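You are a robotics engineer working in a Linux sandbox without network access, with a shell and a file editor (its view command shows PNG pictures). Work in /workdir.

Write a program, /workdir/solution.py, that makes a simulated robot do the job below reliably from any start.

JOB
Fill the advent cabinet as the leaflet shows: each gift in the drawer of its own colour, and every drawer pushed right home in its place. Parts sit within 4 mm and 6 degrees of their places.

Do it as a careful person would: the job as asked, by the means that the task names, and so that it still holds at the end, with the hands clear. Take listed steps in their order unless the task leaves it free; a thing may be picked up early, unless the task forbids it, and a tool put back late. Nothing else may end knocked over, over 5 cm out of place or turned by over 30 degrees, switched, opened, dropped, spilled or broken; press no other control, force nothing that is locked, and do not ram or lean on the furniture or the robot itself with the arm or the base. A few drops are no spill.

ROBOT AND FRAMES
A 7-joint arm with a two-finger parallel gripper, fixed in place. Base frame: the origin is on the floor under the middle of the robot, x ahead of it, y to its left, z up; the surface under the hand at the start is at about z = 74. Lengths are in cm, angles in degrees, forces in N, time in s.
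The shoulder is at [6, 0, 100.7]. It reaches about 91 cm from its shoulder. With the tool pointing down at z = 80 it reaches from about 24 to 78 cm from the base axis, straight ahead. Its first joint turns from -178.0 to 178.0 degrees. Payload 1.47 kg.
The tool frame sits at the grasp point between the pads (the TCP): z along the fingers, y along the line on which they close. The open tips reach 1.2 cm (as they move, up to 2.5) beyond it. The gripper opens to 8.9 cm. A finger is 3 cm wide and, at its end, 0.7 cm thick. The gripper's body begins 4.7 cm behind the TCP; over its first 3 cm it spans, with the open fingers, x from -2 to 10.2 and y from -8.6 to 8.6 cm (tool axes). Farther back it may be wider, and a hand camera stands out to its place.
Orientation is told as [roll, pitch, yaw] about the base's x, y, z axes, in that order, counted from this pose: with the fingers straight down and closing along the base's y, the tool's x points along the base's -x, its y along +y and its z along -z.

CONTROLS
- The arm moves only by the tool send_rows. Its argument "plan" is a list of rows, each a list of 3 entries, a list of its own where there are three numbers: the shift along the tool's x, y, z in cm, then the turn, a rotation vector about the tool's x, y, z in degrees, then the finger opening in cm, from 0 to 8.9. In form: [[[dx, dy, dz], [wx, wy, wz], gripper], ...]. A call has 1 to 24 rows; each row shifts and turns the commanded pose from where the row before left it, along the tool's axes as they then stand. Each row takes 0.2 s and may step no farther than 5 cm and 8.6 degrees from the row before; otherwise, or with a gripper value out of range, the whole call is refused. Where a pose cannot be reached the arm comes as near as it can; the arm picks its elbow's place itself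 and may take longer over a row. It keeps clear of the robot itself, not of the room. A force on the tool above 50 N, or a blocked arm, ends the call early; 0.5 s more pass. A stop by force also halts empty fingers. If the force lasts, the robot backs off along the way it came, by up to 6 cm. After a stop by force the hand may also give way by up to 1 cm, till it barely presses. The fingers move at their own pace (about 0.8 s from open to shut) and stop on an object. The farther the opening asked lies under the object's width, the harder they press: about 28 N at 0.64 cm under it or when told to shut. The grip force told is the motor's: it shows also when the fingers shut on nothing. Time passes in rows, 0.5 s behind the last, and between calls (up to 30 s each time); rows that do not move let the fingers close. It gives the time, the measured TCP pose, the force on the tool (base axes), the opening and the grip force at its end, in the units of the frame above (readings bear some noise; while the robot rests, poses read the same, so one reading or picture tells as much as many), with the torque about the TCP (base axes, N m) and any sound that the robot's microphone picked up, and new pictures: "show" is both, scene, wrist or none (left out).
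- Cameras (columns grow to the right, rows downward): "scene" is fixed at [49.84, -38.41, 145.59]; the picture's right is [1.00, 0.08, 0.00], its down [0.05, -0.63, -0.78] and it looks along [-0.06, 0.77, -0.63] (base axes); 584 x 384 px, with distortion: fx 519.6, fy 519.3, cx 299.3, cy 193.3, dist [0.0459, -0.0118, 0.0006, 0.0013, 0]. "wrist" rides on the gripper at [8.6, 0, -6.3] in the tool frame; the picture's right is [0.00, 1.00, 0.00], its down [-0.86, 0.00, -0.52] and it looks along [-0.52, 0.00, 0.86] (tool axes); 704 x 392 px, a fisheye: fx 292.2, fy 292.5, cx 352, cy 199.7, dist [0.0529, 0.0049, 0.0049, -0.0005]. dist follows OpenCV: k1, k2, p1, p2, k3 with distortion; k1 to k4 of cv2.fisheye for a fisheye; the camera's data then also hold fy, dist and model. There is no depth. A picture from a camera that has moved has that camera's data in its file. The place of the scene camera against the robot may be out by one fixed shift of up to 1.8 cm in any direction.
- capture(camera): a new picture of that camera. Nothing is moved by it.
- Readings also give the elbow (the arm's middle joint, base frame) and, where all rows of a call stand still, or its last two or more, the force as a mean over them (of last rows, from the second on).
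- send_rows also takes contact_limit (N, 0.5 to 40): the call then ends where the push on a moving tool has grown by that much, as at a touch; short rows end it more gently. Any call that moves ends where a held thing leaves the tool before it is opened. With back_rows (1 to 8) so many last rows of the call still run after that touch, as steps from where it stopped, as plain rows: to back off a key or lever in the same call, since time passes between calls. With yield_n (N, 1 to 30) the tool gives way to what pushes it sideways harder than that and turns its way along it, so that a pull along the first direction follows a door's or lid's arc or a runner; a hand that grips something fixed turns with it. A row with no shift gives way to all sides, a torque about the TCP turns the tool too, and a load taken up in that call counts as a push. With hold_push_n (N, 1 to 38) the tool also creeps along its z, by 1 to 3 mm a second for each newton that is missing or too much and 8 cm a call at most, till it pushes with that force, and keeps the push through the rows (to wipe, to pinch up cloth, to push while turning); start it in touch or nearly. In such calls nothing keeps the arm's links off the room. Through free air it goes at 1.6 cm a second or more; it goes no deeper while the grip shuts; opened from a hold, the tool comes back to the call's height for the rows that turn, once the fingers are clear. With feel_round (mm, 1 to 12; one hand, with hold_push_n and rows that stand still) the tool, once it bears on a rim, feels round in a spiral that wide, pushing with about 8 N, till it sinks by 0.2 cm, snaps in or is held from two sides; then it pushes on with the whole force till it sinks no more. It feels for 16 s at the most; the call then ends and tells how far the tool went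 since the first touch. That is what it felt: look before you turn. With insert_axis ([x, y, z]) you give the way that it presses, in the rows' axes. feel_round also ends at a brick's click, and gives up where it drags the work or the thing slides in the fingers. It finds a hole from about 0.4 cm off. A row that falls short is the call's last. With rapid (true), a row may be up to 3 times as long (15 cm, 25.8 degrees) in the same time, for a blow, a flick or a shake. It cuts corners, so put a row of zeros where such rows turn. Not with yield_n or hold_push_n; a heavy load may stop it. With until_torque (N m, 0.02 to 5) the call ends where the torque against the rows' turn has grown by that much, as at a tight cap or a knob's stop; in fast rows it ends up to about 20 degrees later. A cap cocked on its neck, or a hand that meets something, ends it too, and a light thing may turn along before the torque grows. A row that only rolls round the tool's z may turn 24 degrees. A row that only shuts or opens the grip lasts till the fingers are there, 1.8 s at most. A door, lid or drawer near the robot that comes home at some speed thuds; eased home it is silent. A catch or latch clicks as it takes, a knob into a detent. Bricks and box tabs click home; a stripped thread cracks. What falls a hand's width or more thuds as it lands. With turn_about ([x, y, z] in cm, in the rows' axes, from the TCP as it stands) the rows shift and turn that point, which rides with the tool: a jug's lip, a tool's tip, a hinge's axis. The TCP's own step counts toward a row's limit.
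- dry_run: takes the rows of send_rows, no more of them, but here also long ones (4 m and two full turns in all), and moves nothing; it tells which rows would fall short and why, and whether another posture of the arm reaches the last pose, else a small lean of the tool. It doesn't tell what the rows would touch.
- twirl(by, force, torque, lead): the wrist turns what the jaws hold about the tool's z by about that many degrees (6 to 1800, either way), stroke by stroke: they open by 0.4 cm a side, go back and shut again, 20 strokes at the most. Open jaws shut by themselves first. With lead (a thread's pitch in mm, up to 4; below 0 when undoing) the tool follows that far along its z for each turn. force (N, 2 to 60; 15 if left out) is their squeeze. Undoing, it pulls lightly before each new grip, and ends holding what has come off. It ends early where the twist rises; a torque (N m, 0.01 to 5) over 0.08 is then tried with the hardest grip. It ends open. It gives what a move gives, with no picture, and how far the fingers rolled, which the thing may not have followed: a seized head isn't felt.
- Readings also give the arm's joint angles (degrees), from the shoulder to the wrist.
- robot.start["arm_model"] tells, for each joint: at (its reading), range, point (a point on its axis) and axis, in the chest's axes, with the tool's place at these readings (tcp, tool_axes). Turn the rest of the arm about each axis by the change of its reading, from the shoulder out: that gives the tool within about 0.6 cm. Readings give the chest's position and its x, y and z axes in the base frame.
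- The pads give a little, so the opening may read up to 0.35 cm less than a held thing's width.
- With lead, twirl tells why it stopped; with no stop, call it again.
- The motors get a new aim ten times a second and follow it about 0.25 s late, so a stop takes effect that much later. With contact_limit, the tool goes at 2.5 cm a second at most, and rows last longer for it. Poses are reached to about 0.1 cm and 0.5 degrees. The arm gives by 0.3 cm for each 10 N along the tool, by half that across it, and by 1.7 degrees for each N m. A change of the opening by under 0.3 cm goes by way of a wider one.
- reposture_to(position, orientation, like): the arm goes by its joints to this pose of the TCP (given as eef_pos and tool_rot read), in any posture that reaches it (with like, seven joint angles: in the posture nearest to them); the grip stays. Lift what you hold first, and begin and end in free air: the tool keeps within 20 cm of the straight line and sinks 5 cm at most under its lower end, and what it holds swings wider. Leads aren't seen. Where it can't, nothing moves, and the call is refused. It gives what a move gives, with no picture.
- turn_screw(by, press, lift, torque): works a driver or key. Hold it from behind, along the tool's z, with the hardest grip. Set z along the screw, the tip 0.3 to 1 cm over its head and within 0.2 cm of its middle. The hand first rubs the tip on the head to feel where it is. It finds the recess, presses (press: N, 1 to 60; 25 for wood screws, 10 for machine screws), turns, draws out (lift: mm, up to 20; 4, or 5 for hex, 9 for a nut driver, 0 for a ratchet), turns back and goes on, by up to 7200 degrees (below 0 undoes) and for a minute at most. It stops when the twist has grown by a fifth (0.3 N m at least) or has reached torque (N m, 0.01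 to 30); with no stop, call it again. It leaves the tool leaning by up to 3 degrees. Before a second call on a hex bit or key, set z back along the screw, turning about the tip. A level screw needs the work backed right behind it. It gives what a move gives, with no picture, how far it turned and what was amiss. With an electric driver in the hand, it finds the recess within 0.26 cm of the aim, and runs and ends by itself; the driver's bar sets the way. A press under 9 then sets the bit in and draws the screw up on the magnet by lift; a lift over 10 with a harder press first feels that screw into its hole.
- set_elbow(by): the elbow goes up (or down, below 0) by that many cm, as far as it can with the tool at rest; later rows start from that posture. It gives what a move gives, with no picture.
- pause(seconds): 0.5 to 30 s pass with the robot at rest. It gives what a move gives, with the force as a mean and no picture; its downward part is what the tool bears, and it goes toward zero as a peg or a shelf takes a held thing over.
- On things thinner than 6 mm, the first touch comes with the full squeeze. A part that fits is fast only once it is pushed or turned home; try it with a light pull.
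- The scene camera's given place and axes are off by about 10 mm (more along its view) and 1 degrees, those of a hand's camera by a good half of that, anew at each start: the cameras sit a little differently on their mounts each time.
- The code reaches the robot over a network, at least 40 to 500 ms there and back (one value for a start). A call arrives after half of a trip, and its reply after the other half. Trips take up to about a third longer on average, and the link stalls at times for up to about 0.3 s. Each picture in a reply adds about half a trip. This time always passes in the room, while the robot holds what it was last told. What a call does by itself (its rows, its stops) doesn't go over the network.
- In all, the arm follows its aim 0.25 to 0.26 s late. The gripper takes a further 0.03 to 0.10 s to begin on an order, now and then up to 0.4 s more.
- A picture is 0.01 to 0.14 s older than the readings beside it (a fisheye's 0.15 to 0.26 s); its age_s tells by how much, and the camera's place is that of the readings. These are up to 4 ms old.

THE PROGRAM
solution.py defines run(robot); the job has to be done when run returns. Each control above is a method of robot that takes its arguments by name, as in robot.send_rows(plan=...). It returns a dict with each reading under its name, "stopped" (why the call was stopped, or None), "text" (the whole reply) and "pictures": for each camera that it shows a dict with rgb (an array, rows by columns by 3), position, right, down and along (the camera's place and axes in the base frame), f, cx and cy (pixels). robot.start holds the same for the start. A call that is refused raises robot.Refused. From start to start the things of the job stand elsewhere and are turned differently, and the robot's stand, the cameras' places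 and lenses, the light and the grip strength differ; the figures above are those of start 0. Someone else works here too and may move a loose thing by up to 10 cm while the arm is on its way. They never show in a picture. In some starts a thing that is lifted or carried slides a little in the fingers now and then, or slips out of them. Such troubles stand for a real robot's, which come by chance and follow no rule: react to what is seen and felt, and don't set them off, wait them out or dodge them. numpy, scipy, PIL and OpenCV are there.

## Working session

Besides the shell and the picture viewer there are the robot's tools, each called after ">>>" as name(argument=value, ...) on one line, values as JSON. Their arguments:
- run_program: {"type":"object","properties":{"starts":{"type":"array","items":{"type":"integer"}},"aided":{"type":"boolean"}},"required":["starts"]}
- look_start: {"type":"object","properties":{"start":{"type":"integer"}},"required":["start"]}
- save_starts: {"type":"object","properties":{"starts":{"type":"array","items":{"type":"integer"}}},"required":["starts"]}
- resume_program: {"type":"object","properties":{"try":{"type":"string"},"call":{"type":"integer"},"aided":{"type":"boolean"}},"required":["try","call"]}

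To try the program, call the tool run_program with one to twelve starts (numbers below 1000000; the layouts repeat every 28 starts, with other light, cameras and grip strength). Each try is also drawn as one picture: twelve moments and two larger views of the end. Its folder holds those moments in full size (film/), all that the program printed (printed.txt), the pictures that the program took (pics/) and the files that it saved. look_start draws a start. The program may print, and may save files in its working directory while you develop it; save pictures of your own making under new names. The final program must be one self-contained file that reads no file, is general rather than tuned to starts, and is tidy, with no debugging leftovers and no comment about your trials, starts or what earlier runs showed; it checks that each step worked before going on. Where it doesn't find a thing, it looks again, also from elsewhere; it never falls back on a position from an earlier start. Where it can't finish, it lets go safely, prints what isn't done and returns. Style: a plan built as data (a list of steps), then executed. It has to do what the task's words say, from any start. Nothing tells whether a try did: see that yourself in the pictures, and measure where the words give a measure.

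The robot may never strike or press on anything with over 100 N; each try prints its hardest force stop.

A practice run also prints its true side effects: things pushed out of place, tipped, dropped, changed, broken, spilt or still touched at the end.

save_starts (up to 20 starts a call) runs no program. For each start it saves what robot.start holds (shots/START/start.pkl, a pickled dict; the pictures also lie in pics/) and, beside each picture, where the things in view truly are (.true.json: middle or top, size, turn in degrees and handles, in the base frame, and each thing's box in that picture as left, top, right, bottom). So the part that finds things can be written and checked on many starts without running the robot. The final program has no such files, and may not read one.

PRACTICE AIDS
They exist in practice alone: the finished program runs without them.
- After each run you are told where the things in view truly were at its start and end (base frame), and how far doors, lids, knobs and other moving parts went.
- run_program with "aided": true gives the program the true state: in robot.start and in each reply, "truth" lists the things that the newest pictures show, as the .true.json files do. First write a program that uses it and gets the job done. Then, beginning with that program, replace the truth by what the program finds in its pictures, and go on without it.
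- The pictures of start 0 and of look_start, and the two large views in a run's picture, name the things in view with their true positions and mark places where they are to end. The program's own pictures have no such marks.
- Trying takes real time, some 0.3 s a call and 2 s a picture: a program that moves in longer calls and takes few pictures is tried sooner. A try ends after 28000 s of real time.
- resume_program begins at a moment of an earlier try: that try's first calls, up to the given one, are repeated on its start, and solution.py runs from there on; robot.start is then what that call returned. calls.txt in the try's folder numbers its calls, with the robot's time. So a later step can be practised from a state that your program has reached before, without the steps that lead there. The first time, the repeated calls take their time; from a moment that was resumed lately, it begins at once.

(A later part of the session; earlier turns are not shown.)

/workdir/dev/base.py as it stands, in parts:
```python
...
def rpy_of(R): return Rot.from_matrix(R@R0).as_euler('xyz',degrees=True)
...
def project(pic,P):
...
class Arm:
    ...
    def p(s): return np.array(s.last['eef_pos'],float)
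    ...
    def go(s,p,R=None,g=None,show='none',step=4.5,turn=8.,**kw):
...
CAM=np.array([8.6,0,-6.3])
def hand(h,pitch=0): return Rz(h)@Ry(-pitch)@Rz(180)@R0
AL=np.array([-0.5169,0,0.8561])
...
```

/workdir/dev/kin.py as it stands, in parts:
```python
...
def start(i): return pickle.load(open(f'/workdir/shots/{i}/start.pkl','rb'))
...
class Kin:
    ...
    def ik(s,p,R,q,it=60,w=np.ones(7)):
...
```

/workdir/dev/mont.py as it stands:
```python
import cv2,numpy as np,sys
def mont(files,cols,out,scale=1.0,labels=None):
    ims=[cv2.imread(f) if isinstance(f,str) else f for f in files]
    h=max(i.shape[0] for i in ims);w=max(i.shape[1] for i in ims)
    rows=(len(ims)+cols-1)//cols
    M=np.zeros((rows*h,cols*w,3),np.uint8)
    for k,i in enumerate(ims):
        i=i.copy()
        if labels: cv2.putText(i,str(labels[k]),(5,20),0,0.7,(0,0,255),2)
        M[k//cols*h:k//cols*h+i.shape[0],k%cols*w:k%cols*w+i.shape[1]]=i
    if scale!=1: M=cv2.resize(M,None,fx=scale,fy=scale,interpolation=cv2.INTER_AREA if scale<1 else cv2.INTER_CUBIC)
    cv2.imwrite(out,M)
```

View /workdir/dev/t.png

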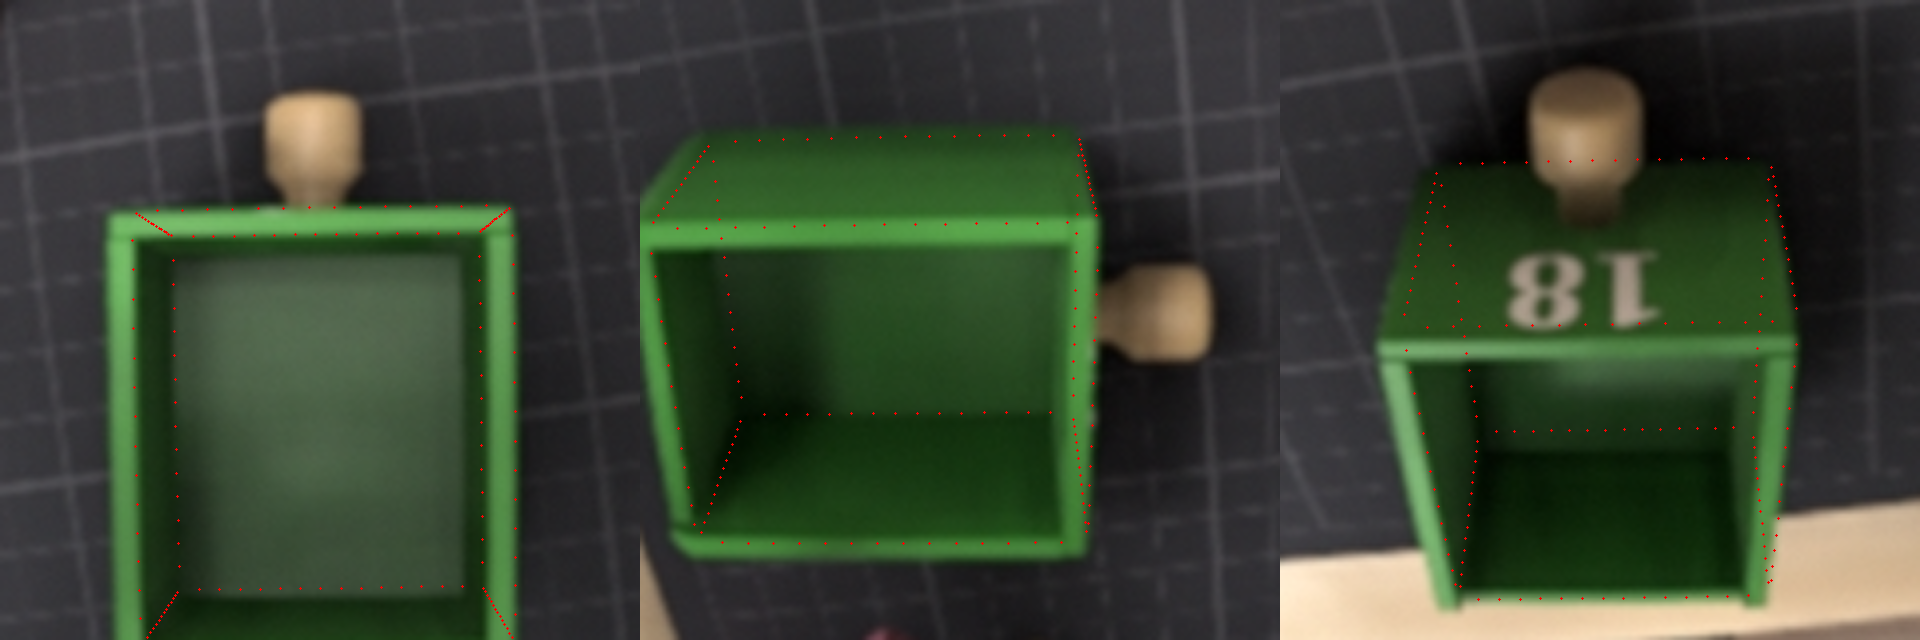

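```bash
cd /workdir/dev; cat > col1.py <<'E'
from kin import *
from mont import *
rows=[]
cols='red orange yellow green teal blue purple pink'.split()
for i in range(28):
    s=start(i);v=s['pictures']['wrist'];im=v['rgb'].astype(float)
    hsv=cv2.cvtColor(v['rgb'],cv2.COLOR_RGB2HSV_FULL).astype(float)
    board=(hsv[...,2]>35)&(hsv[...,2]<95)&(hsv[...,1]<60);board[270:]=0
    wood=(hsv[...,0]>18)&(hsv[...,0]<36)&(hsv[...,1]>60)&(hsv[...,1]<130)&(hsv[...,2]>120)
    b=np.median(im[board],0);w=np.median(im[wood],0)
    print(i,b,(im[board].mean(0)/im[board].mean()).round(2),w,(w/w[1]).round(2),(im.min(2)>250).mean().round(3),end=' | ' if i%2==0 else '\n')
    tj=json.load(open(f'../shots/{i}/pics/000_wrist.true.json'))['things']
    row=[]
    for kind in (1,0):
      for c in cols:
        t=[t for t in tj if t['name'].startswith(c) and ('drawer' in t['name'])==kind]
        tile=np.zeros((60,60,3),np.uint8)
        if t:
            x0,y0,x1,y1=t[0]['box'];cx,cy=(x0+x1)/2,(y0+y1)/2;r=max(x1-x0,y1-y0)*.6+2
            tile=cv2.resize(cv2.getRectSubPix(v['rgb'][:,:,::-1].copy(),(int(2*r),int(2*r)),(cx,cy)),(60,60),interpolation=cv2.INTER_CUBIC)
        row.append(tile)
    rows.append(np.hstack(row))
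cv2.imwrite('t.png',np.hstack([np.vstack(rows[:14]),np.vstack(rows[14:])]))
E
python3 col1.py
```

```text
0 [62. 61. 63.] [1.   0.99 1.02] [205. 182. 144.] [1.13 1.   0.79] 0.0 | Traceback (most recent call last):
  File "/workdir/dev/col1.py", line 19, in <module>
    x0,y0,x1,y1=t[0]['box'];cx,cy=(x0+x1)/2,(y0+y1)/2;r=max(x1-x0,y1-y0)*.6+2
                ~~~~^^^^^^^
KeyError: 'box'
```

View /workdir/dev/t.png

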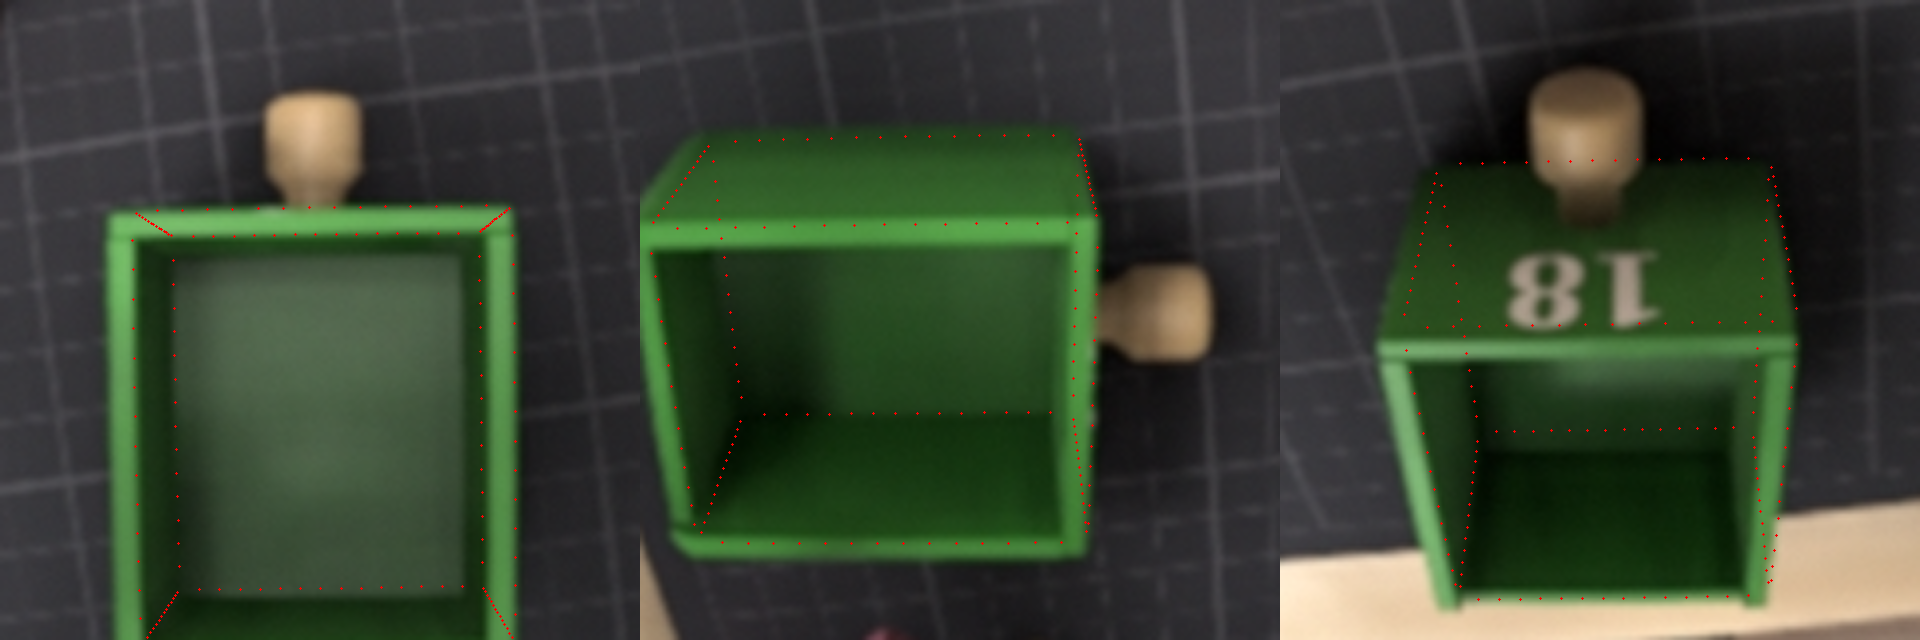

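```bash
cd /workdir; (cat dev/base.py; sed -n '/^def rodr/,$p' dev/kin.py) > solution.py; cat >> solution.py <<'E'
def nominal(k,p,R):
    b=np.degrees(np.arctan2(p[1],p[0]-6));h=np.degrees(np.arctan2(R[1,0],R[0,0]))
    q=[b,20,0,100,0,60,(b-h+180)%360-180]
    return k.ik(np.array(p,float),R,q,w=np.array([1,1,.2,1,1,1,1]))
def run(robot):
    a=Arm(robot);k=Kin(robot.start);tr={};log=[]
    def rep(p,R):
        q,e=nominal(k,p,R)
        if e>0.05: return False
        try: a.last=robot.reposture_to(position=list(map(float,p)),orientation=rpy_of(R).tolist(),like=q.tolist());return True
        except robot.Refused as x: print('refused',x,p)
    def pic(tag):
        a.last=robot.send_rows(plan=[[[0,0,0],[0,0,0],8.9]],show='wrist')
        for t in a.last['truth']: tr[t['name']]=t
        log.append(dict(tag=tag,pic=a.last['pictures']['wrist'],eef_pos=a.last['eef_pos'],tool_rot=a.last['tool_rot'],truth=a.last['truth']))
    for t in robot.start['truth']: tr[t['name']]=t
    for b,r,z,dh,pitch in [(40,46,113,0,40),(0,50,113,0,31),(25,78,115,0,25),(65,78,115,0,25),(92,52,113,0,31),(65,48,112,-80,42)]:
        R=hand(b+dh,pitch);c=np.array([6+r*np.cos(np.radians(b)),r*np.sin(np.radians(b)),z])
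        if rep(c-R@CAM,R): pic('survey')
    odd=sorted([t for t in tr.values() if t['size'][0]<6],key=lambda t:-t['tilt'])[:3]
    C=np.array(tr['advent cabinet']['centre'])
    for t in odd:
        c=np.array(t['centre']);b=np.degrees(np.arctan2(c[1],c[0]-6));n=0
        for dh,pitch in [(0,31),(70,5),(-70,5),(0,50),(0,5),(0,65)]:
            R=hand(b+dh,pitch);p=c-R@(CAM+AL*19)
            hi=p.copy();hi[2]=100
            if np.linalg.norm((p-C)[:2])<21: p=c-R@(CAM+AL*32);hi=p.copy();hi[2]=100;p[2]=max(p[2],96)
            if nominal(k,p,R)[1]>0.05 or nominal(k,p,R)[0][3]>150 or n>=2 or not rep(hi,R): continue
            a.go(p,R);pic(t['name']);a.go(hi,R);n+=1
    pickle.dump(dict(log=log,truth=tr,scene=robot.start['pictures']['scene']),open('log.pkl','wb'))
E
```

```text
(no output)
```

>>> run_program(starts=[0,1,3,4,5,6,7,8,9,10,11,12], aided=true)

```text
start 0: the program ran to its end; ended at 54 s after 36 calls; force stops 0; side effects: none; picture: runs/007_start0/film.png
truly, at the start (base frame, cm): advent cabinet middle [33.7, 56.6, 83.5], turned 135.0 degrees; red drawer middle [14.0, 57.7, 76.7], turned -129.0 degrees; red ribbon reel middle [47.9, 15.2, 74.9], turned -153.0 degrees; green drawer middle [36.5, 28.7, 76.7], turned -45.0 degrees; green ink cube middle [57.2, 38.5, 75.8], turned 85.0 degrees; yellow drawer middle [51.8, 31.7, 76.7], turned -45.0 degrees; yellow glitter pot middle [4.6, 67.7, 75.0], turned 65.0 degrees; blue drawer middle [-1.9, 55.6, 76.4], turned -150.0 degrees; blue tiny parcel middle [15.7, 37.9, 74.9], turned -142.0 degrees; pink drawer middle [45.1, 24.9, 76.7], turned 75.0 degrees; teal drawer middle [11.7, 75.2, 76.4], turned 112.0 degrees; teal glitter pot middle [29.3, 50.8, 75.9], turned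 -133.0 degrees; orange drawer middle [9.0, 50.8, 76.7], turned -71.0 degrees; orange tiny parcel middle [32.3, 19.0, 74.9], turned -160.0 degrees; purple drawer middle [41.1, 39.6, 76.7], turned 54.0 degrees; purple ribbon reel middle [10.3, 41.0, 74.9], turned 62.0 degrees
truly, at the end (base frame, cm): advent cabinet middle [33.7, 56.6, 83.5], turned 135.0 degrees; red drawer middle [14.0, 57.7, 76.7], turned -129.0 degrees; red ribbon reel middle [47.9, 15.2, 74.9], turned -153.0 degrees; green drawer middle [36.5, 28.7, 76.7], turned -45.0 degrees; green ink cube middle [57.2, 38.5, 75.8], turned 85.0 degrees; yellow drawer middle [51.8, 31.7, 76.7], turned -45.0 degrees; yellow glitter pot middle [4.6, 67.7, 75.0], turned 65.0 degrees; blue drawer middle [-1.9, 55.6, 76.4], turned -150.0 degrees; blue tiny parcel middle [15.7, 37.9, 74.9], turned -142.0 degrees; pink drawer middle [45.1, 24.9, 76.7], turned 75.0 degrees; teal drawer middle [11.7, 75.2, 76.4], turned 112.0 degrees; teal glitter pot middle [29.3, 50.8, 75.9], turned -133.0 degrees; orange drawer middle [9.0, 50.8, 76.7], turned -71.0 degrees; orange tiny parcel middle [32.3, 19.0, 74.9], turned -160.0 degrees; purple drawer middle [41.1, 39.6, 76.7], turned 54.0 degrees; purple ribbon reel middle [10.3, 41.0, 74.9], turned 62.0 degrees

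start 1: the program ran to its end; ended at 35 s after 20 calls; force stops 0; side effects: none; picture: runs/007_start1/film.png
truly, at the start (base frame, cm): advent cabinet middle [65.6, 16.0, 83.2], turned -31.0 degrees; red drawer middle [51.9, 38.2, 76.7], turned -172.0 degrees; red ribbon reel middle [33.5, -8.9, 75.4], turned 68.0 degrees; green drawer middle [33.2, 6.8, 76.4], turned -165.0 degrees; green ink cube middle [63.9, -3.3, 75.8], turned -91.0 degrees; yellow drawer middle [51.3, -10.5, 76.7], turned -156.0 degrees; yellow glitter pot middle [40.7, 19.8, 75.9], turned 38.0 degrees; blue drawer middle [36.0, 45.1, 76.7], turned -48.0 degrees; blue tiny parcel middle [30.9, 26.3, 74.9], turned -92.0 degrees; pink drawer middle [41.6, -11.0, 76.7], turned 87.0 degrees; pink ink cube middle [43.3, 44.2, 75.8], turned 166.0 degrees; teal drawer middle [58.4, 54.4, 75.8], turned -98.0 degrees; teal glitter pot middle [45.1, 51.6, 75.0], turned 80.0 degrees; orange drawer middle [40.0, 34.3, 76.7], turned 93.0 degrees; orange tiny parcel middle [60.2, 1.7, 75.8], turned 73.0 degrees; purple drawer middle [50.3, -0.2, 76.7], turned 97.0 degrees
truly, at the end (base frame, cm): advent cabinet middle [65.6, 16.0, 83.2], turned -31.0 degrees; red drawer middle [51.9, 38.2, 76.7], turned -172.0 degrees; red ribbon reel middle [33.5, -8.9, 75.4], turned 68.0 degrees; green drawer middle [33.2, 6.8, 76.4], turned -165.0 degrees; green ink cube middle [63.9, -3.3, 75.8], turned -91.0 degrees; yellow drawer middle [51.3, -10.5, 76.7], turned -156.0 degrees; yellow glitter pot middle [40.7, 19.8, 75.9], turned 38.0 degrees; blue drawer middle [36.0, 45.1, 76.7], turned -48.0 degrees; blue tiny parcel middle [30.9, 26.3, 74.9], turned -92.0 degrees; pink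 drawer middle [41.6, -11.0, 76.7], turned 87.0 degrees; pink ink cube middle [43.3, 44.2, 75.8], turned 166.0 degrees; teal drawer middle [58.4, 54.4, 75.8], turned -98.0 degrees; teal glitter pot middle [45.1, 51.6, 75.0], turned 80.0 degrees; orange drawer middle [40.0, 34.3, 76.7], turned 93.0 degrees; orange tiny parcel middle [60.2, 1.7, 75.8], turned 73.0 degrees; purple drawer middle [50.3, -0.2, 76.7], turned 97.0 degrees

start 3: the program ran to its end; ended at 52 s after 28 calls; force stops 0; side effects: none; picture: runs/007_start3/film.png
truly, at the start (base frame, cm): advent cabinet middle [33.1, 60.5, 83.2], turned -125.0 degrees; red drawer middle [17.4, 59.1, 76.7], turned -45.0 degrees; red ribbon reel middle [33.0, 41.5, 75.8], turned 76.0 degrees; green drawer middle [29.2, 24.4, 76.7], turned 138.0 degrees; green ink cube middle [23.1, 63.4, 75.8], turned -37.0 degrees; yellow drawer middle [48.9, 28.0, 76.7], turned -90.0 degrees; yellow glitter pot middle [19.3, 27.9, 75.4], turned -127.0 degrees; blue drawer middle [-6.1, 72.4, 75.8], turned -110.0 degrees; blue tiny parcel middle [14.7, 47.1, 75.8], turned -92.0 degrees; pink drawer middle [39.1, 19.0, 76.7], turned -45.0 degrees; pink ink cube middle [26.2, 33.1, 75.8], turned 71.0 degrees; teal drawer middle [7.1, 68.4, 76.7], turned -15.0 degrees; teal glitter pot middle [3.1, 41.0, 75.2], turned -43.0 degrees; orange drawer middle [6.1, 52.9, 76.7], turned 70.0 degrees; orange tiny parcel middle [25.4, 46.6, 75.8], turned 126.0 degrees; purple drawer middle [42.1, 34.4, 76.7], turned -45.0 degrees
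truly, at the end (base frame, cm): advent cabinet middle [33.1, 60.5, 83.2], turned -125.0 degrees; red drawer middle [17.4, 59.1, 76.7], turned -45.0 degrees; red ribbon reel middle [33.0, 41.5, 75.8], turned 76.0 degrees; green drawer middle [29.2, 24.4, 76.7], turned 138.0 degrees; green ink cube middle [23.1, 63.4, 75.8], turned -37.0 degrees; yellow drawer middle [48.9, 28.0, 76.7], turned -90.0 degrees; yellow glitter pot middle [19.3, 27.9, 75.4], turned -127.0 degrees; blue drawer middle [-6.1, 72.4, 75.8], turned -110.0 degrees; blue tiny parcel middle [14.7, 47.1, 75.8], turned -92.0 degrees; pink drawer middle [39.1, 19.0, 76.7], turned -45.0 degrees; pink ink cube middle [26.2, 33.1, 75.8], turned 71.0 degrees; teal drawer middle [7.1, 68.4, 76.7], turned -15.0 degrees; teal glitter pot middle [3.1, 41.0, 75.2], turned -43.0 degrees; orange drawer middle [6.1, 52.9, 76.7], turned 70.0 degrees; orange tiny parcel middle [25.4, 46.6, 75.8], turned 126.0 degrees; purple drawer middle [42.1, 34.4, 76.7], turned -45.0 degrees

start 4: the program ran to its end; ended at 46 s after 28 calls; force stops 0; side effects: none; picture: runs/007_start4/film.png
truly, at the start (base frame, cm): advent cabinet middle [33.7, 54.2, 83.5], turned 0.0 degrees; red drawer middle [16.2, 48.9, 76.7], turned 0.0 degrees; red ribbon reel middle [39.8, 63.6, 74.9], turned 165.0 degrees; green drawer middle [51.1, 35.8, 76.7], turned 0.0 degrees; green ink cube middle [21.6, 28.1, 75.3], turned 178.0 degrees; yellow drawer middle [63.7, 45.6, 76.7], turned -47.0 degrees; yellow glitter pot middle [5.6, 68.2, 75.0], turned -96.0 degrees; blue drawer middle [5.7, 39.2, 76.7], turned 63.0 degrees; blue tiny parcel middle [50.1, 42.2, 75.8], turned -102.0 degrees; pink drawer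 middle [64.8, 29.3, 76.7], turned -94.0 degrees; pink ink cube middle [56.2, 50.9, 75.8], turned 9.0 degrees; teal drawer middle [7.5, 49.0, 76.7], turned 0.0 degrees; teal glitter pot middle [33.7, 45.3, 75.9], turned 9.0 degrees; orange drawer middle [18.7, 37.6, 76.7], turned 18.0 degrees; orange tiny parcel middle [23.7, 44.7, 75.8], turned -167.0 degrees; purple drawer middle [51.2, 48.8, 76.7], turned 0.0 degrees
truly, at the end (base frame, cm): advent cabinet middle [33.7, 54.2, 83.5], turned 0.0 degrees; red drawer middle [16.2, 48.9, 76.7], turned 0.0 degrees; red ribbon reel middle [39.8, 63.6, 74.9], turned 165.0 degrees; green drawer middle [51.1, 35.8, 76.7], turned 0.0 degrees; green ink cube middle [21.6, 28.1, 75.3], turned 178.0 degrees; yellow drawer middle [63.7, 45.6, 76.7], turned -47.0 degrees; yellow glitter pot middle [5.6, 68.2, 75.0], turned -96.0 degrees; blue drawer middle [5.7, 39.2, 76.7], turned 63.0 degrees; blue tiny parcel middle [50.1, 42.2, 75.8], turned -102.0 degrees; pink drawer middle [64.8, 29.3, 76.7], turned -94.0 degrees; pink ink cube middle [56.2, 50.9, 75.8], turned 9.0 degrees; teal drawer middle [7.5, 49.0, 76.7], turned 0.0 degrees; teal glitter pot middle [33.7, 45.3, 75.9], turned 9.0 degrees; orange drawer middle [18.7, 37.6, 76.7], turned 18.0 degrees; orange tiny parcel middle [23.7, 44.7, 75.8], turned -167.0 degrees; purple drawer middle [51.2, 48.8, 76.7], turned 0.0 degrees

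start 5: the program ran to its end; ended at 54 s after 36 calls; force stops 0; side effects: none; picture: runs/007_start5/film.png
truly, at the start (base frame, cm): advent cabinet middle [43.7, 57.9, 83.3], turned 39.0 degrees; red drawer middle [30.9, 60.9, 76.7], turned 121.0 degrees; red ribbon reel middle [23.2, 63.8, 75.8], turned -54.0 degrees; green drawer middle [47.5, 26.6, 76.7], turned 76.0 degrees; green ink cube middle [40.2, 42.6, 75.8], turned 141.0 degrees; yellow drawer middle [63.2, 30.0, 76.7], turned 4.0 degrees; yellow glitter pot middle [47.2, 41.4, 75.9], turned -60.0 degrees; blue drawer middle [8.3, 57.8, 76.4], turned 97.0 degrees; blue tiny parcel middle [57.5, 44.1, 75.8], turned -108.0 degrees; pink drawer middle [50.2, 15.0, 76.7], turned -47.0 degrees; pink ink cube middle [35.9, 34.9, 75.8], turned -123.0 degrees; teal drawer middle [24.4, 79.4, 75.8], turned 69.0 degrees; teal glitter pot middle [29.8, 30.2, 75.0], turned -73.0 degrees; orange drawer middle [19.8, 47.5, 76.7], turned 16.0 degrees; orange tiny parcel middle [72.9, 16.1, 74.9], turned -124.0 degrees; purple drawer middle [53.3, 34.3, 76.7], turned -50.0 degrees
truly, at the end (base frame, cm): advent cabinet middle [43.7, 57.9, 83.3], turned 39.0 degrees; red drawer middle [30.9, 60.9, 76.7], turned 121.0 degrees; red ribbon reel middle [23.2, 63.8, 75.8], turned -54.0 degrees; green drawer middle [47.5, 26.6, 76.7], turned 76.0 degrees; green ink cube middle [40.2, 42.6, 75.8], turned 141.0 degrees; yellow drawer middle [63.2, 30.0, 76.7], turned 4.0 degrees; yellow glitter pot middle [47.2, 41.4, 75.9], turned -60.0 degrees; blue drawer middle [8.3, 57.8, 76.4], turned 97.0 degrees; blue tiny parcel middle [57.5, 44.1, 75.8], turned -108.0 degrees; pink drawer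 middle [50.2, 15.0, 76.7], turned -47.0 degrees; pink ink cube middle [35.9, 34.9, 75.8], turned -123.0 degrees; teal drawer middle [24.4, 79.4, 75.8], turned 69.0 degrees; teal glitter pot middle [29.8, 30.2, 75.0], turned -73.0 degrees; orange drawer middle [19.8, 47.5, 76.7], turned 16.0 degrees; orange tiny parcel middle [72.9, 16.1, 74.9], turned -124.0 degrees; purple drawer middle [53.3, 34.3, 76.7], turned -50.0 degrees

start 6: the program ran to its end; ended at 52 s after 28 calls; force stops 0; side effects: none; picture: runs/007_start6/film.png
truly, at the start (base frame, cm): advent cabinet middle [41.3, 48.7, 83.3], turned -117.0 degrees; red drawer middle [22.3, 50.3, 76.7], turned 14.0 degrees; red ribbon reel middle [35.0, 10.8, 74.9], turned -37.0 degrees; green drawer middle [40.8, 20.8, 76.7], turned 145.0 degrees; green ink cube middle [58.5, 29.1, 75.8], turned -141.0 degrees; yellow drawer middle [53.5, 15.5, 76.7], turned -44.0 degrees; yellow glitter pot middle [2.9, 62.0, 75.0], turned -5.0 degrees; blue drawer middle [9.1, 49.0, 76.7], turned -45.0 degrees; blue tiny parcel middle [37.5, 29.6, 75.8], turned 121.0 degrees; pink drawer middle [41.5, 7.0, 76.7], turned 102.0 degrees; pink ink cube middle [47.7, 33.5, 75.8], turned 1.0 degrees; teal drawer middle [14.7, 60.0, 76.7], turned -91.0 degrees; teal glitter pot middle [6.7, 40.5, 75.4], turned 139.0 degrees; orange drawer middle [15.6, 41.3, 76.7], turned -174.0 degrees; orange tiny parcel middle [24.6, 22.8, 75.5], turned -172.0 degrees; purple drawer middle [49.2, 27.3, 76.7], turned -45.0 degrees
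truly, at the end (base frame, cm): advent cabinet middle [41.3, 48.7, 83.3], turned -117.0 degrees; red drawer middle [22.3, 50.3, 76.7], turned 14.0 degrees; red ribbon reel middle [35.0, 10.8, 74.9], turned -37.0 degrees; green drawer middle [40.8, 20.8, 76.7], turned 145.0 degrees; green ink cube middle [58.5, 29.1, 75.8], turned -141.0 degrees; yellow drawer middle [53.5, 15.5, 76.7], turned -44.0 degrees; yellow glitter pot middle [2.9, 62.0, 75.0], turned -5.0 degrees; blue drawer middle [9.1, 49.0, 76.7], turned -45.0 degrees; blue tiny parcel middle [37.5, 29.6, 75.8], turned 121.0 degrees; pink drawer middle [41.5, 7.0, 76.7], turned 102.0 degrees; pink ink cube middle [47.7, 33.5, 75.8], turned 1.0 degrees; teal drawer middle [14.7, 60.0, 76.7], turned -91.0 degrees; teal glitter pot middle [6.7, 40.5, 75.4], turned 139.0 degrees; orange drawer middle [15.6, 41.3, 76.7], turned -174.0 degrees; orange tiny parcel middle [24.6, 22.8, 75.5], turned -172.0 degrees; purple drawer middle [49.2, 27.3, 76.7], turned -45.0 degrees

start 7: the program ran to its end; ended at 53 s after 28 calls; force stops 0; side effects: none; picture: runs/007_start7/film.png
truly, at the start (base frame, cm): advent cabinet middle [39.1, 47.8, 83.3], turned 49.0 degrees; red drawer middle [14.7, 53.9, 76.7], turned 103.0 degrees; red ribbon reel middle [46.5, 21.7, 75.8], turned -164.0 degrees; green drawer middle [31.6, 22.9, 76.7], turned -1.0 degrees; green ink cube middle [21.7, 44.9, 75.8], turned -103.0 degrees; yellow drawer middle [55.7, 29.2, 76.7], turned -154.0 degrees; yellow glitter pot middle [29.2, 64.3, 75.0], turned 125.0 degrees; blue drawer middle [-4.3, 60.0, 75.8], turned 36.0 degrees; blue tiny parcel middle [19.1, 25.3, 74.9], turned 74.0 degrees; pink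 drawer middle [42.0, 13.1, 76.7], turned -51.0 degrees; pink ink cube middle [18.4, 41.2, 75.8], turned -41.0 degrees; teal drawer middle [11.5, 75.7, 75.8], turned 87.0 degrees; teal glitter pot middle [34.3, 60.0, 75.0], turned -135.0 degrees; orange drawer middle [7.4, 44.5, 76.7], turned 127.0 degrees; orange tiny parcel middle [34.2, 31.7, 75.8], turned -63.0 degrees; purple drawer middle [46.4, 36.2, 76.7], turned -87.0 degrees
truly, at the end (base frame, cm): advent cabinet middle [39.1, 47.8, 83.3], turned 49.0 degrees; red drawer middle [14.7, 53.9, 76.7], turned 103.0 degrees; red ribbon reel middle [46.5, 21.7, 75.8], turned -164.0 degrees; green drawer middle [31.6, 22.9, 76.7], turned -1.0 degrees; green ink cube middle [21.7, 44.9, 75.8], turned -103.0 degrees; yellow drawer middle [55.7, 29.2, 76.7], turned -154.0 degrees; blue drawer middle [-4.3, 60.0, 75.8], turned 36.0 degrees; blue tiny parcel middle [19.1, 25.3, 74.9], turned 74.0 degrees; pink drawer middle [42.0, 13.1, 76.7], turned -51.0 degrees; pink ink cube middle [18.4, 41.2, 75.8], turned -41.0 degrees; teal drawer middle [11.5, 75.7, 75.8], turned 87.0 degrees; orange drawer middle [7.4, 44.5, 76.7], turned 127.0 degrees; orange tiny parcel middle [34.2, 31.7, 75.8], turned -63.0 degrees; purple drawer middle [46.4, 36.2, 76.7], turned -87.0 degrees; purple ribbon reel middle [1.8, 67.0, 74.9], turned 145.0 degrees; black project board middle [30.1, 40.0, 74.4], turned -45.0 degrees

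start 8: the program ran to its end; ended at 64 s after 36 calls; force stops 0; side effects: none; picture: runs/007_start8/film.png
truly, at the start (base frame, cm): advent cabinet middle [61.8, 44.1, 83.1], turned 76.0 degrees; red drawer middle [37.0, 38.9, 76.7], turned 55.0 degrees; red ribbon reel middle [45.1, 7.8, 74.9], turned 41.0 degrees; green drawer middle [52.3, 11.0, 76.7], turned 136.0 degrees; green ink cube middle [56.4, 19.1, 75.8], turned 36.0 degrees; yellow drawer middle [70.6, 11.2, 76.7], turned 109.0 degrees; yellow glitter pot middle [16.3, 37.2, 75.0], turned -149.0 degrees; blue drawer middle [13.2, 46.4, 75.8], turned 112.0 degrees; blue tiny parcel middle [43.0, 21.0, 75.8], turned -46.0 degrees; pink drawer middle [54.4, 0.6, 76.5], turned 17.0 degrees; pink ink cube middle [43.6, 30.1, 75.8], turned -115.0 degrees; teal drawer middle [36.5, 58.3, 76.7], turned 23.0 degrees; teal glitter pot middle [53.2, 24.7, 75.9], turned 150.0 degrees; orange drawer middle [24.7, 41.5, 76.7], turned -31.0 degrees; orange tiny parcel middle [39.0, 16.0, 75.4], turned 91.0 degrees; purple drawer middle [65.8, 21.0, 76.7], turned -65.0 degrees
truly, at the end (base frame, cm): advent cabinet middle [61.8, 44.1, 83.1], turned 76.0 degrees; red drawer middle [37.0, 38.9, 76.7], turned 55.0 degrees; red ribbon reel middle [45.1, 7.8, 74.9], turned 41.0 degrees; green drawer middle [52.3, 11.0, 76.7], turned 136.0 degrees; green ink cube middle [56.4, 19.1, 75.8], turned 36.0 degrees; yellow drawer middle [70.6, 11.2, 76.7], turned 109.0 degrees; yellow glitter pot middle [16.3, 37.2, 75.0], turned -149.0 degrees; blue drawer middle [13.2, 46.4, 75.8], turned 112.0 degrees; blue tiny parcel middle [43.0, 21.0, 75.8], turned -46.0 degrees; pink drawer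 middle [54.4, 0.6, 76.5], turned 17.0 degrees; pink ink cube middle [43.6, 30.1, 75.8], turned -115.0 degrees; teal drawer middle [36.5, 58.3, 76.7], turned 23.0 degrees; teal glitter pot middle [53.2, 24.7, 75.9], turned 150.0 degrees; orange drawer middle [24.7, 41.5, 76.7], turned -31.0 degrees; orange tiny parcel middle [39.0, 16.0, 75.4], turned 91.0 degrees; purple drawer middle [65.8, 21.0, 76.7], turned -65.0 degrees

start 9: the program ran to its end; ended at 44 s after 28 calls; force stops 0; side effects: none; picture: runs/007_start9/film.png
truly, at the start (base frame, cm): advent cabinet middle [54.8, 29.3, 83.5], turned -45.0 degrees; red drawer middle [38.6, 37.9, 76.7], turned -45.0 degrees; red ribbon reel middle [47.9, 25.2, 75.8], turned -72.0 degrees; green drawer middle [54.2, 4.0, 76.7], turned -45.0 degrees; green ink cube middle [53.2, 19.2, 75.8], turned -55.0 degrees; yellow drawer middle [69.5, 7.0, 76.7], turned -45.0 degrees; yellow glitter pot middle [41.8, 24.4, 75.9], turned 71.0 degrees; blue drawer middle [25.5, 46.7, 76.3], turned -40.0 degrees; blue tiny parcel middle [45.5, 18.1, 75.8], turned 134.0 degrees; pink drawer middle [58.9, -7.8, 76.7], turned -42.0 degrees; pink ink cube middle [72.7, -4.3, 74.9], turned -153.0 degrees; teal drawer middle [32.5, 44.1, 76.7], turned -45.0 degrees; teal glitter pot middle [35.2, 61.6, 75.0], turned -63.0 degrees; orange drawer middle [24.5, 33.4, 76.7], turned -122.0 degrees; orange tiny parcel middle [24.1, 23.5, 75.5], turned 108.0 degrees; purple drawer middle [63.4, 13.2, 76.7], turned -45.0 degrees
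truly, at the end (base frame, cm): advent cabinet middle [54.8, 29.3, 83.5], turned -45.0 degrees; red drawer middle [38.6, 37.9, 76.7], turned -45.0 degrees; red ribbon reel middle [47.9, 25.2, 75.8], turned -72.0 degrees; green drawer middle [54.2, 4.0, 76.7], turned -45.0 degrees; green ink cube middle [53.2, 19.2, 75.8], turned -55.0 degrees; yellow drawer middle [69.5, 7.0, 76.7], turned -45.0 degrees; yellow glitter pot middle [41.8, 24.4, 75.9], turned 71.0 degrees; blue drawer middle [25.5, 46.7, 76.3], turned -40.0 degrees; blue tiny parcel middle [45.5, 18.1, 75.8], turned 134.0 degrees; pink drawer middle [58.9, -7.8, 76.7], turned -42.0 degrees; pink ink cube middle [72.7, -4.3, 74.9], turned -153.0 degrees; teal drawer middle [32.5, 44.1, 76.7], turned -45.0 degrees; teal glitter pot middle [35.2, 61.6, 75.0], turned -63.0 degrees; orange drawer middle [24.5, 33.4, 76.7], turned -122.0 degrees; orange tiny parcel middle [24.1, 23.5, 75.5], turned 108.0 degrees; purple drawer middle [63.4, 13.2, 76.7], turned -45.0 degrees

start 10: the program ran to its end; ended at 56 s after 28 calls; force stops 0; side effects: none; picture: runs/007_start10/film.png
truly, at the start (base frame, cm): advent cabinet middle [54.8, 36.4, 83.5], turned -45.0 degrees; red drawer middle [38.6, 45.0, 76.7], turned -45.0 degrees; red ribbon reel middle [12.4, 46.0, 74.9], turned 48.0 degrees; green drawer middle [48.4, 6.1, 76.6], turned 101.0 degrees; green ink cube middle [55.0, -2.9, 75.2], turned 126.0 degrees; yellow drawer middle [72.0, 17.0, 76.7], turned 128.0 degrees; yellow glitter pot middle [26.8, 27.5, 75.4], turned -140.0 degrees; blue drawer middle [21.0, 49.0, 76.3], turned -137.0 degrees; blue tiny parcel middle [37.9, 29.3, 75.8], turned 110.0 degrees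; pink drawer middle [60.3, 4.9, 76.7], turned -45.0 degrees; pink ink cube middle [56.6, 10.7, 75.8], turned 150.0 degrees; teal drawer middle [24.1, 61.4, 75.8], turned -74.0 degrees; teal glitter pot middle [48.1, 53.0, 75.0], turned -114.0 degrees; orange drawer middle [29.5, 39.4, 76.7], turned 114.0 degrees; orange tiny parcel middle [41.6, 32.9, 75.8], turned 136.0 degrees; purple drawer middle [59.0, 17.2, 76.7], turned -113.0 degrees
truly, at the end (base frame, cm): advent cabinet middle [54.8, 36.4, 83.5], turned -45.0 degrees; red drawer middle [38.6, 45.0, 76.7], turned -45.0 degrees; red ribbon reel middle [12.4, 46.0, 74.9], turned 48.0 degrees; green drawer middle [48.4, 6.1, 76.6], turned 101.0 degrees; green ink cube middle [55.0, -2.9, 75.2], turned 126.0 degrees; yellow drawer middle [72.0, 17.0, 76.7], turned 128.0 degrees; yellow glitter pot middle [26.8, 27.5, 75.4], turned -140.0 degrees; blue drawer middle [21.0, 49.0, 76.3], turned -137.0 degrees; blue tiny parcel middle [37.9, 29.3, 75.8], turned 110.0 degrees; pink drawer middle [60.3, 4.9, 76.7], turned -45.0 degrees; pink ink cube middle [56.6, 10.7, 75.8], turned 150.0 degrees; teal drawer middle [24.1, 61.4, 75.8], turned -74.0 degrees; teal glitter pot middle [48.1, 53.0, 75.0], turned -114.0 degrees; orange drawer middle [29.5, 39.4, 76.7], turned 114.0 degrees; orange tiny parcel middle [41.6, 32.9, 75.8], turned 136.0 degrees; purple drawer middle [59.0, 17.2, 76.7], turned -113.0 degrees

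start 11: the program ran to its end; ended at 70 s after 36 calls; force stops 0; side effects: none; picture: runs/007_start11/film.png
truly, at the start (base frame, cm): advent cabinet middle [41.4, 61.7, 83.3], turned -89.0 degrees; red drawer middle [24.5, 66.2, 76.7], turned -45.0 degrees; red ribbon reel middle [29.0, 32.8, 75.5], turned -151.0 degrees; green drawer middle [37.0, 41.2, 76.7], turned -119.0 degrees; green ink cube middle [43.5, 21.7, 75.8], turned 60.0 degrees; yellow drawer middle [58.1, 39.3, 76.7], turned 156.0 degrees; yellow glitter pot middle [11.7, 67.5, 75.9], turned -63.0 degrees; blue drawer middle [2.6, 68.4, 76.2], turned -87.0 degrees; blue tiny parcel middle [8.6, 63.4, 75.8], turned -117.0 degrees; pink drawer middle [46.5, 28.6, 76.7], turned -51.0 degrees; pink ink cube middle [28.7, 72.3, 75.8], turned -138.0 degrees; teal drawer middle [22.7, 77.3, 76.7], turned -149.0 degrees; teal glitter pot middle [11.0, 47.7, 75.0], turned 49.0 degrees; orange drawer middle [15.5, 58.0, 76.7], turned -36.0 degrees; orange tiny parcel middle [18.5, 46.4, 75.8], turned 4.0 degrees; purple drawer middle [49.2, 45.2, 76.7], turned -83.0 degrees
truly, at the end (base frame, cm): advent cabinet middle [41.4, 61.7, 83.3], turned -89.0 degrees; red drawer middle [24.5, 66.2, 76.7], turned -45.0 degrees; red ribbon reel middle [29.0, 32.8, 75.5], turned -151.0 degrees; green drawer middle [37.0, 41.2, 76.7], turned -119.0 degrees; green ink cube middle [43.5, 21.7, 75.8], turned 60.0 degrees; yellow drawer middle [58.1, 39.3, 76.7], turned 156.0 degrees; yellow glitter pot middle [11.7, 67.5, 75.9], turned -63.0 degrees; blue drawer middle [2.6, 68.4, 76.2], turned -87.0 degrees; blue tiny parcel middle [8.6, 63.4, 75.8], turned -117.0 degrees;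 pink drawer middle [46.5, 28.6, 76.7], turned -51.0 degrees; pink ink cube middle [28.7, 72.3, 75.8], turned -138.0 degrees; teal drawer middle [22.7, 77.3, 76.7], turned -149.0 degrees; teal glitter pot middle [11.0, 47.7, 75.0], turned 49.0 degrees; orange drawer middle [15.5, 58.0, 76.7], turned -36.0 degrees; orange tiny parcel middle [18.5, 46.4, 75.8], turned 4.0 degrees; purple drawer middle [49.2, 45.2, 76.7], turned -83.0 degrees

start 12: the program ran to its end; ended at 50 s after 28 calls; force stops 0; side effects: none; picture: runs/007_start12/film.png
truly, at the start (base frame, cm): advent cabinet middle [61.8, 22.2, 83.5], turned -45.0 degrees; red drawer middle [44.1, 30.3, 76.7], turned 173.0 degrees; red ribbon reel middle [40.0, 15.6, 75.8], turned -68.0 degrees; green drawer middle [57.5, -7.7, 76.7], turned -9.0 degrees; green ink cube middle [81.8, -3.8, 75.3], turned 67.0 degrees; yellow drawer middle [72.0, 3.0, 76.7], turned 149.0 degrees; yellow glitter pot middle [44.4, 54.8, 75.0], turned -59.0 degrees; blue drawer middle [29.6, 21.6, 76.7], turned -73.0 degrees; blue tiny parcel middle [49.6, 8.0, 75.8], turned -1.0 degrees; pink drawer middle [66.5, -12.7, 76.7], turned 50.0 degrees; pink ink cube middle [56.4, 2.6, 75.8], turned -42.0 degrees; teal drawer middle [39.5, 37.0, 76.7], turned -45.0 degrees; teal glitter pot middle [39.9, 49.9, 75.0], turned 44.0 degrees; orange drawer middle [49.4, 18.9, 76.7], turned 93.0 degrees; orange tiny parcel middle [33.0, 12.9, 75.2], turned -144.0 degrees; purple drawer middle [63.0, 7.3, 76.7], turned -123.0 degrees
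truly, at the end (base frame, cm): advent cabinet middle [61.8, 22.2, 83.5], turned -45.0 degrees; red drawer middle [44.1, 30.3, 76.7], turned 173.0 degrees; red ribbon reel middle [40.0, 15.6, 75.8], turned -68.0 degrees; green drawer middle [57.5, -7.7, 76.7], turned -9.0 degrees; green ink cube middle [81.8, -3.8, 75.3], turned 67.0 degrees; yellow drawer middle [72.0, 3.0, 76.7], turned 149.0 degrees; yellow glitter pot middle [44.4, 54.8, 75.0], turned -59.0 degrees; blue drawer middle [29.6, 21.6, 76.7], turned -73.0 degrees; blue tiny parcel middle [49.6, 8.0, 75.8], turned -1.0 degrees; pink drawer middle [66.5, -12.7, 76.7], turned 50.0 degrees; pink ink cube middle [56.4, 2.6, 75.8], turned -42.0 degrees; teal drawer middle [39.5, 37.0, 76.7], turned -45.0 degrees; teal glitter pot middle [39.9, 49.9, 75.0], turned 44.0 degrees; orange drawer middle [49.4, 18.9, 76.7], turned 93.0 degrees; orange tiny parcel middle [33.0, 12.9, 75.2], turned -144.0 degrees; purple drawer middle [63.0, 7.3, 76.7], turned -123.0 degrees
```

```bash
cd /workdir; ls runs; cat runs/007*/printed.txt | head
```

```text
002_start1
004_start2
005_start2
006_start2
007_start0
007_start1
007_start10
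007_start11
007_start12
007_start3
007_start4
007_start5
007_start6
007_start7
007_start8
007_start9
```

```bash
cd /workdir/dev; cat > data.py <<'E'
from kin import *
from mont import *
SS=[0,1,3,4,5,6,7,8,9,10,11,12]
def load(i): return pickle.load(open(f'/workdir/runs/007_start{i}/log.pkl','rb'))
E
python3 - <<'E'
from data import *
tiles=[]
for i in SS:
    d=load(i)
    v=d['log'][0]['pic'];im=v['rgb'].astype(float)
    hsv=cv2.cvtColor(v['rgb'],cv2.COLOR_RGB2HSV_FULL).astype(float)
    board=(hsv[...,2]>35)&(hsv[...,2]<95)&(hsv[...,1]<60);board[270:]=0
    wood=(hsv[...,0]>18)&(hsv[...,0]<36)&(hsv[...,1]>60)&(hsv[...,1]<130)&(hsv[...,2]>120)
    b=np.median(im[board],0);w=np.median(im[wood],0)
    print(i,len(d['log']),b,(im[board].mean(0)/im[board].mean()).round(2),w,(w/w[1]).round(2),(im.max(2)>250).mean().round(3))
    for l in d['log']:
        if l['tag']!='survey':
            t=d['truth'][l['tag']];v=l['pic'];u=project(v,t['centre'])[0];r=292*(5.5 if 'drawer' in t['name'] else 2.6)/np.linalg.norm(v['position']-t['centre'])
            tile=cv2.resize(cv2.getRectSubPix(v['rgb'][:,:,::-1].copy(),(int(2*r),int(2*r)),tuple(u)),(160,160),interpolation=cv2.INTER_CUBIC)
            cv2.putText(tile,f"{i} t{t['tilt']}",(2,12),0,0.45,(0,0,255),1);tiles.append(tile)
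mont(tiles,12,'t.png')
E
```

```text
0 12 [60. 61. 63.] [0.99 0.99 1.02] [197. 175. 137.] [1.13 1.   0.78] 0.002
1 8 [49. 48. 49.] [1.01 0.99 1.  ] [181. 157. 120.] [1.15 1.   0.76] 0.001
3 10 [43. 43. 46.] [0.99 0.99 1.02] [145. 130. 101.] [1.12 1.   0.78] 0.0
4 10 [65. 62. 62.] [1.04 0.98 0.98] [214. 183. 138.] [1.17 1.   0.75] 0.038
5 12 [51. 48. 47.] [1.05 0.98 0.97] [171. 143. 106.] [1.2  1.   0.74] 0.002
6 10 [51. 57. 62.] [0.93 1.   1.07] [174. 166. 131.] [1.05 1.   0.79] 0.002
7 10 [54. 50. 48.] [1.06 0.99 0.95] [185. 157. 113.] [1.18 1.   0.72] 0.001
8 12 [55. 52. 53.] [1.03 0.97 1.  ] [206. 173. 134.] [1.19 1.   0.77] 0.002
9 10 [46. 47. 52.] [0.98 0.98 1.04] [193. 173. 143.] [1.12 1.   0.83] 0.0
10 10 [53. 51. 54.] [1.02 0.98 1.01] [201. 174. 137.] [1.16 1.   0.79] 0.0
11 12 [65. 62. 63.] [1.03 0.98 0.99] [204. 175. 133.] [1.17 1.   0.76] 0.035
12 10 [41. 39. 39.] [1.03 1.   0.97] [170. 147. 107.] [1.16 1.   0.73] 0.0
```

View /workdir/dev/t.png

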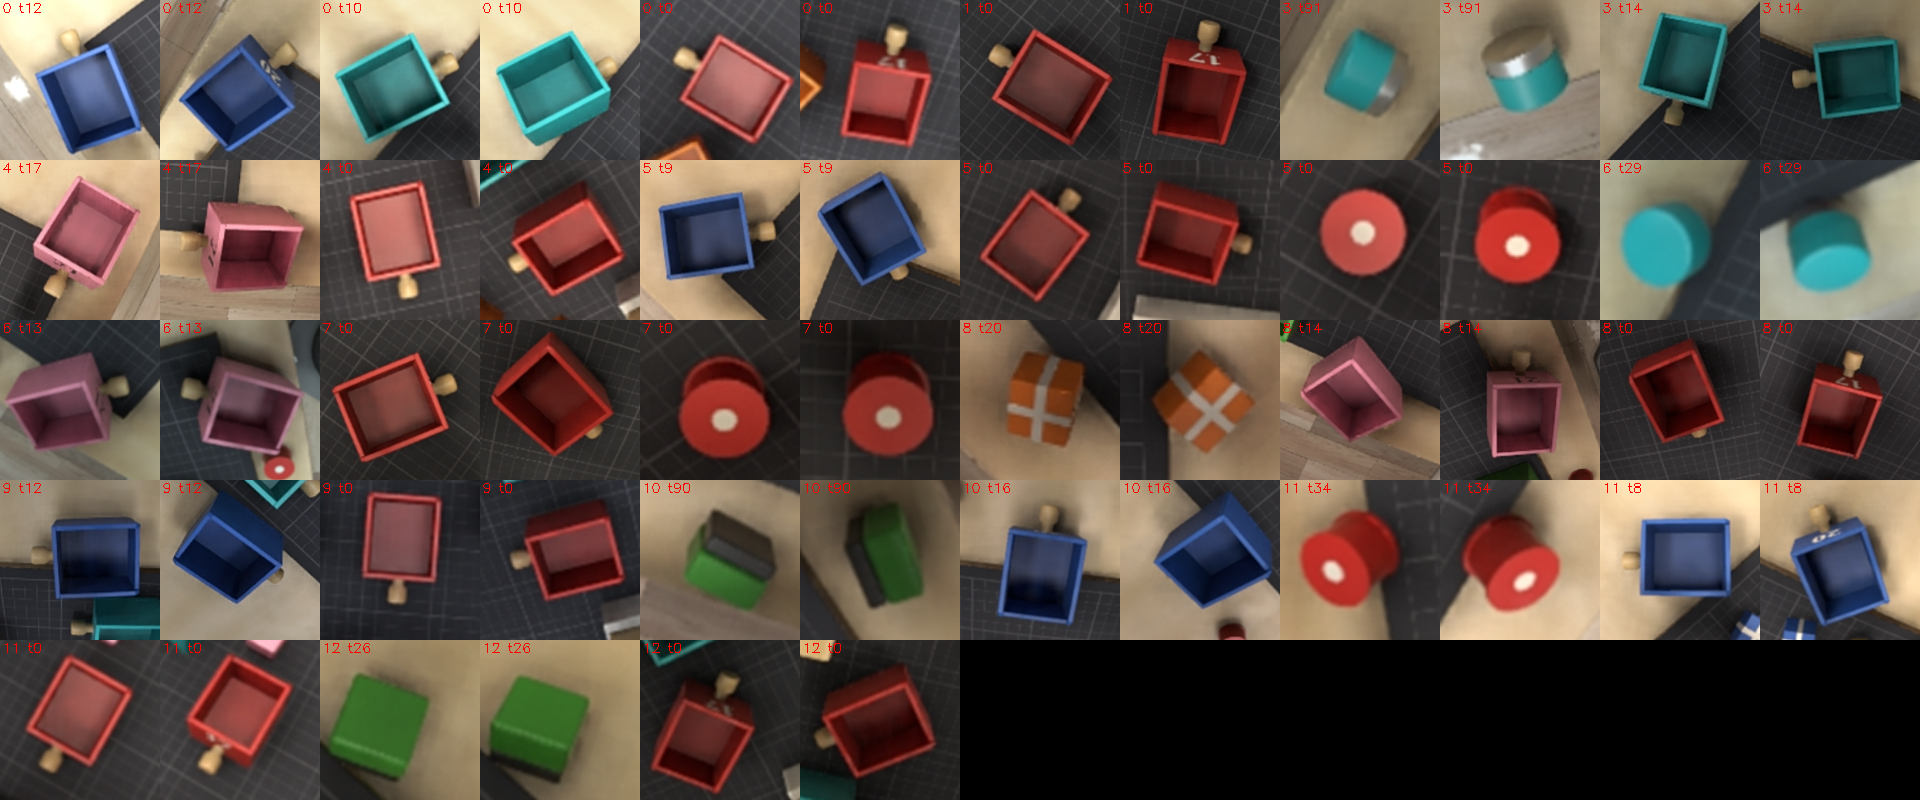

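```bash
cd /workdir/dev; python3 - <<'E'
from data import *
H=np.zeros((256,256));HV=np.zeros((256,256))
for i in SS:
    d=load(i)
    v=d['log'][0]['pic'];im=v['rgb'].astype(float)
    hsv=cv2.cvtColor(v['rgb'],cv2.COLOR_RGB2HSV_FULL).astype(float)
    board=(hsv[...,2]>35)&(hsv[...,2]<95)&(hsv[...,1]<60);board[270:]=0
    g=im[board].mean()/im[board].mean(0)
    for l in d['log']:
        im=cv2.GaussianBlur((l['pic']['rgb']*g/255).astype(np.float32),(0,0),0.7);h=cv2.cvtColor(im,cv2.COLOR_RGB2HSV)
        gr=np.abs(cv2.Laplacian(im,-1)).max(2)+np.hypot(cv2.Sobel(im,-1,1,0),cv2.Sobel(im,-1,0,1)).max(2)/8
        m=(h[...,2]>0.13)&(gr<0.025)
        hh=((h[...,0][m]+60)%360)
        H+=np.histogram2d(h[...,1][m],hh,bins=256,range=[[0,1],[0,360]])[0]
im=cv2.applyColorMap(np.clip(np.log1p(H)*24,0,255).astype(np.uint8),cv2.COLORMAP_TURBO)[::-1]
im=cv2.resize(im,(1440,500),interpolation=cv2.INTER_NEAREST)
for a in range(-60,300,15): cv2.putText(im,str(a),((a+60)*4,495),0,0.4,(255,255,255),1);cv2.line(im,((a+60)*4,0),((a+60)*4,500),(90,90,90),1)
for s in range(1,10): cv2.line(im,(0,500-s*50),(1440,500-s*50),(90,90,90),1);cv2.putText(im,str(s/10),(0,500-s*50),0,0.4,(255,255,255),1)
cv2.imwrite('t.png',im)
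E
```

```text
(no output)
```

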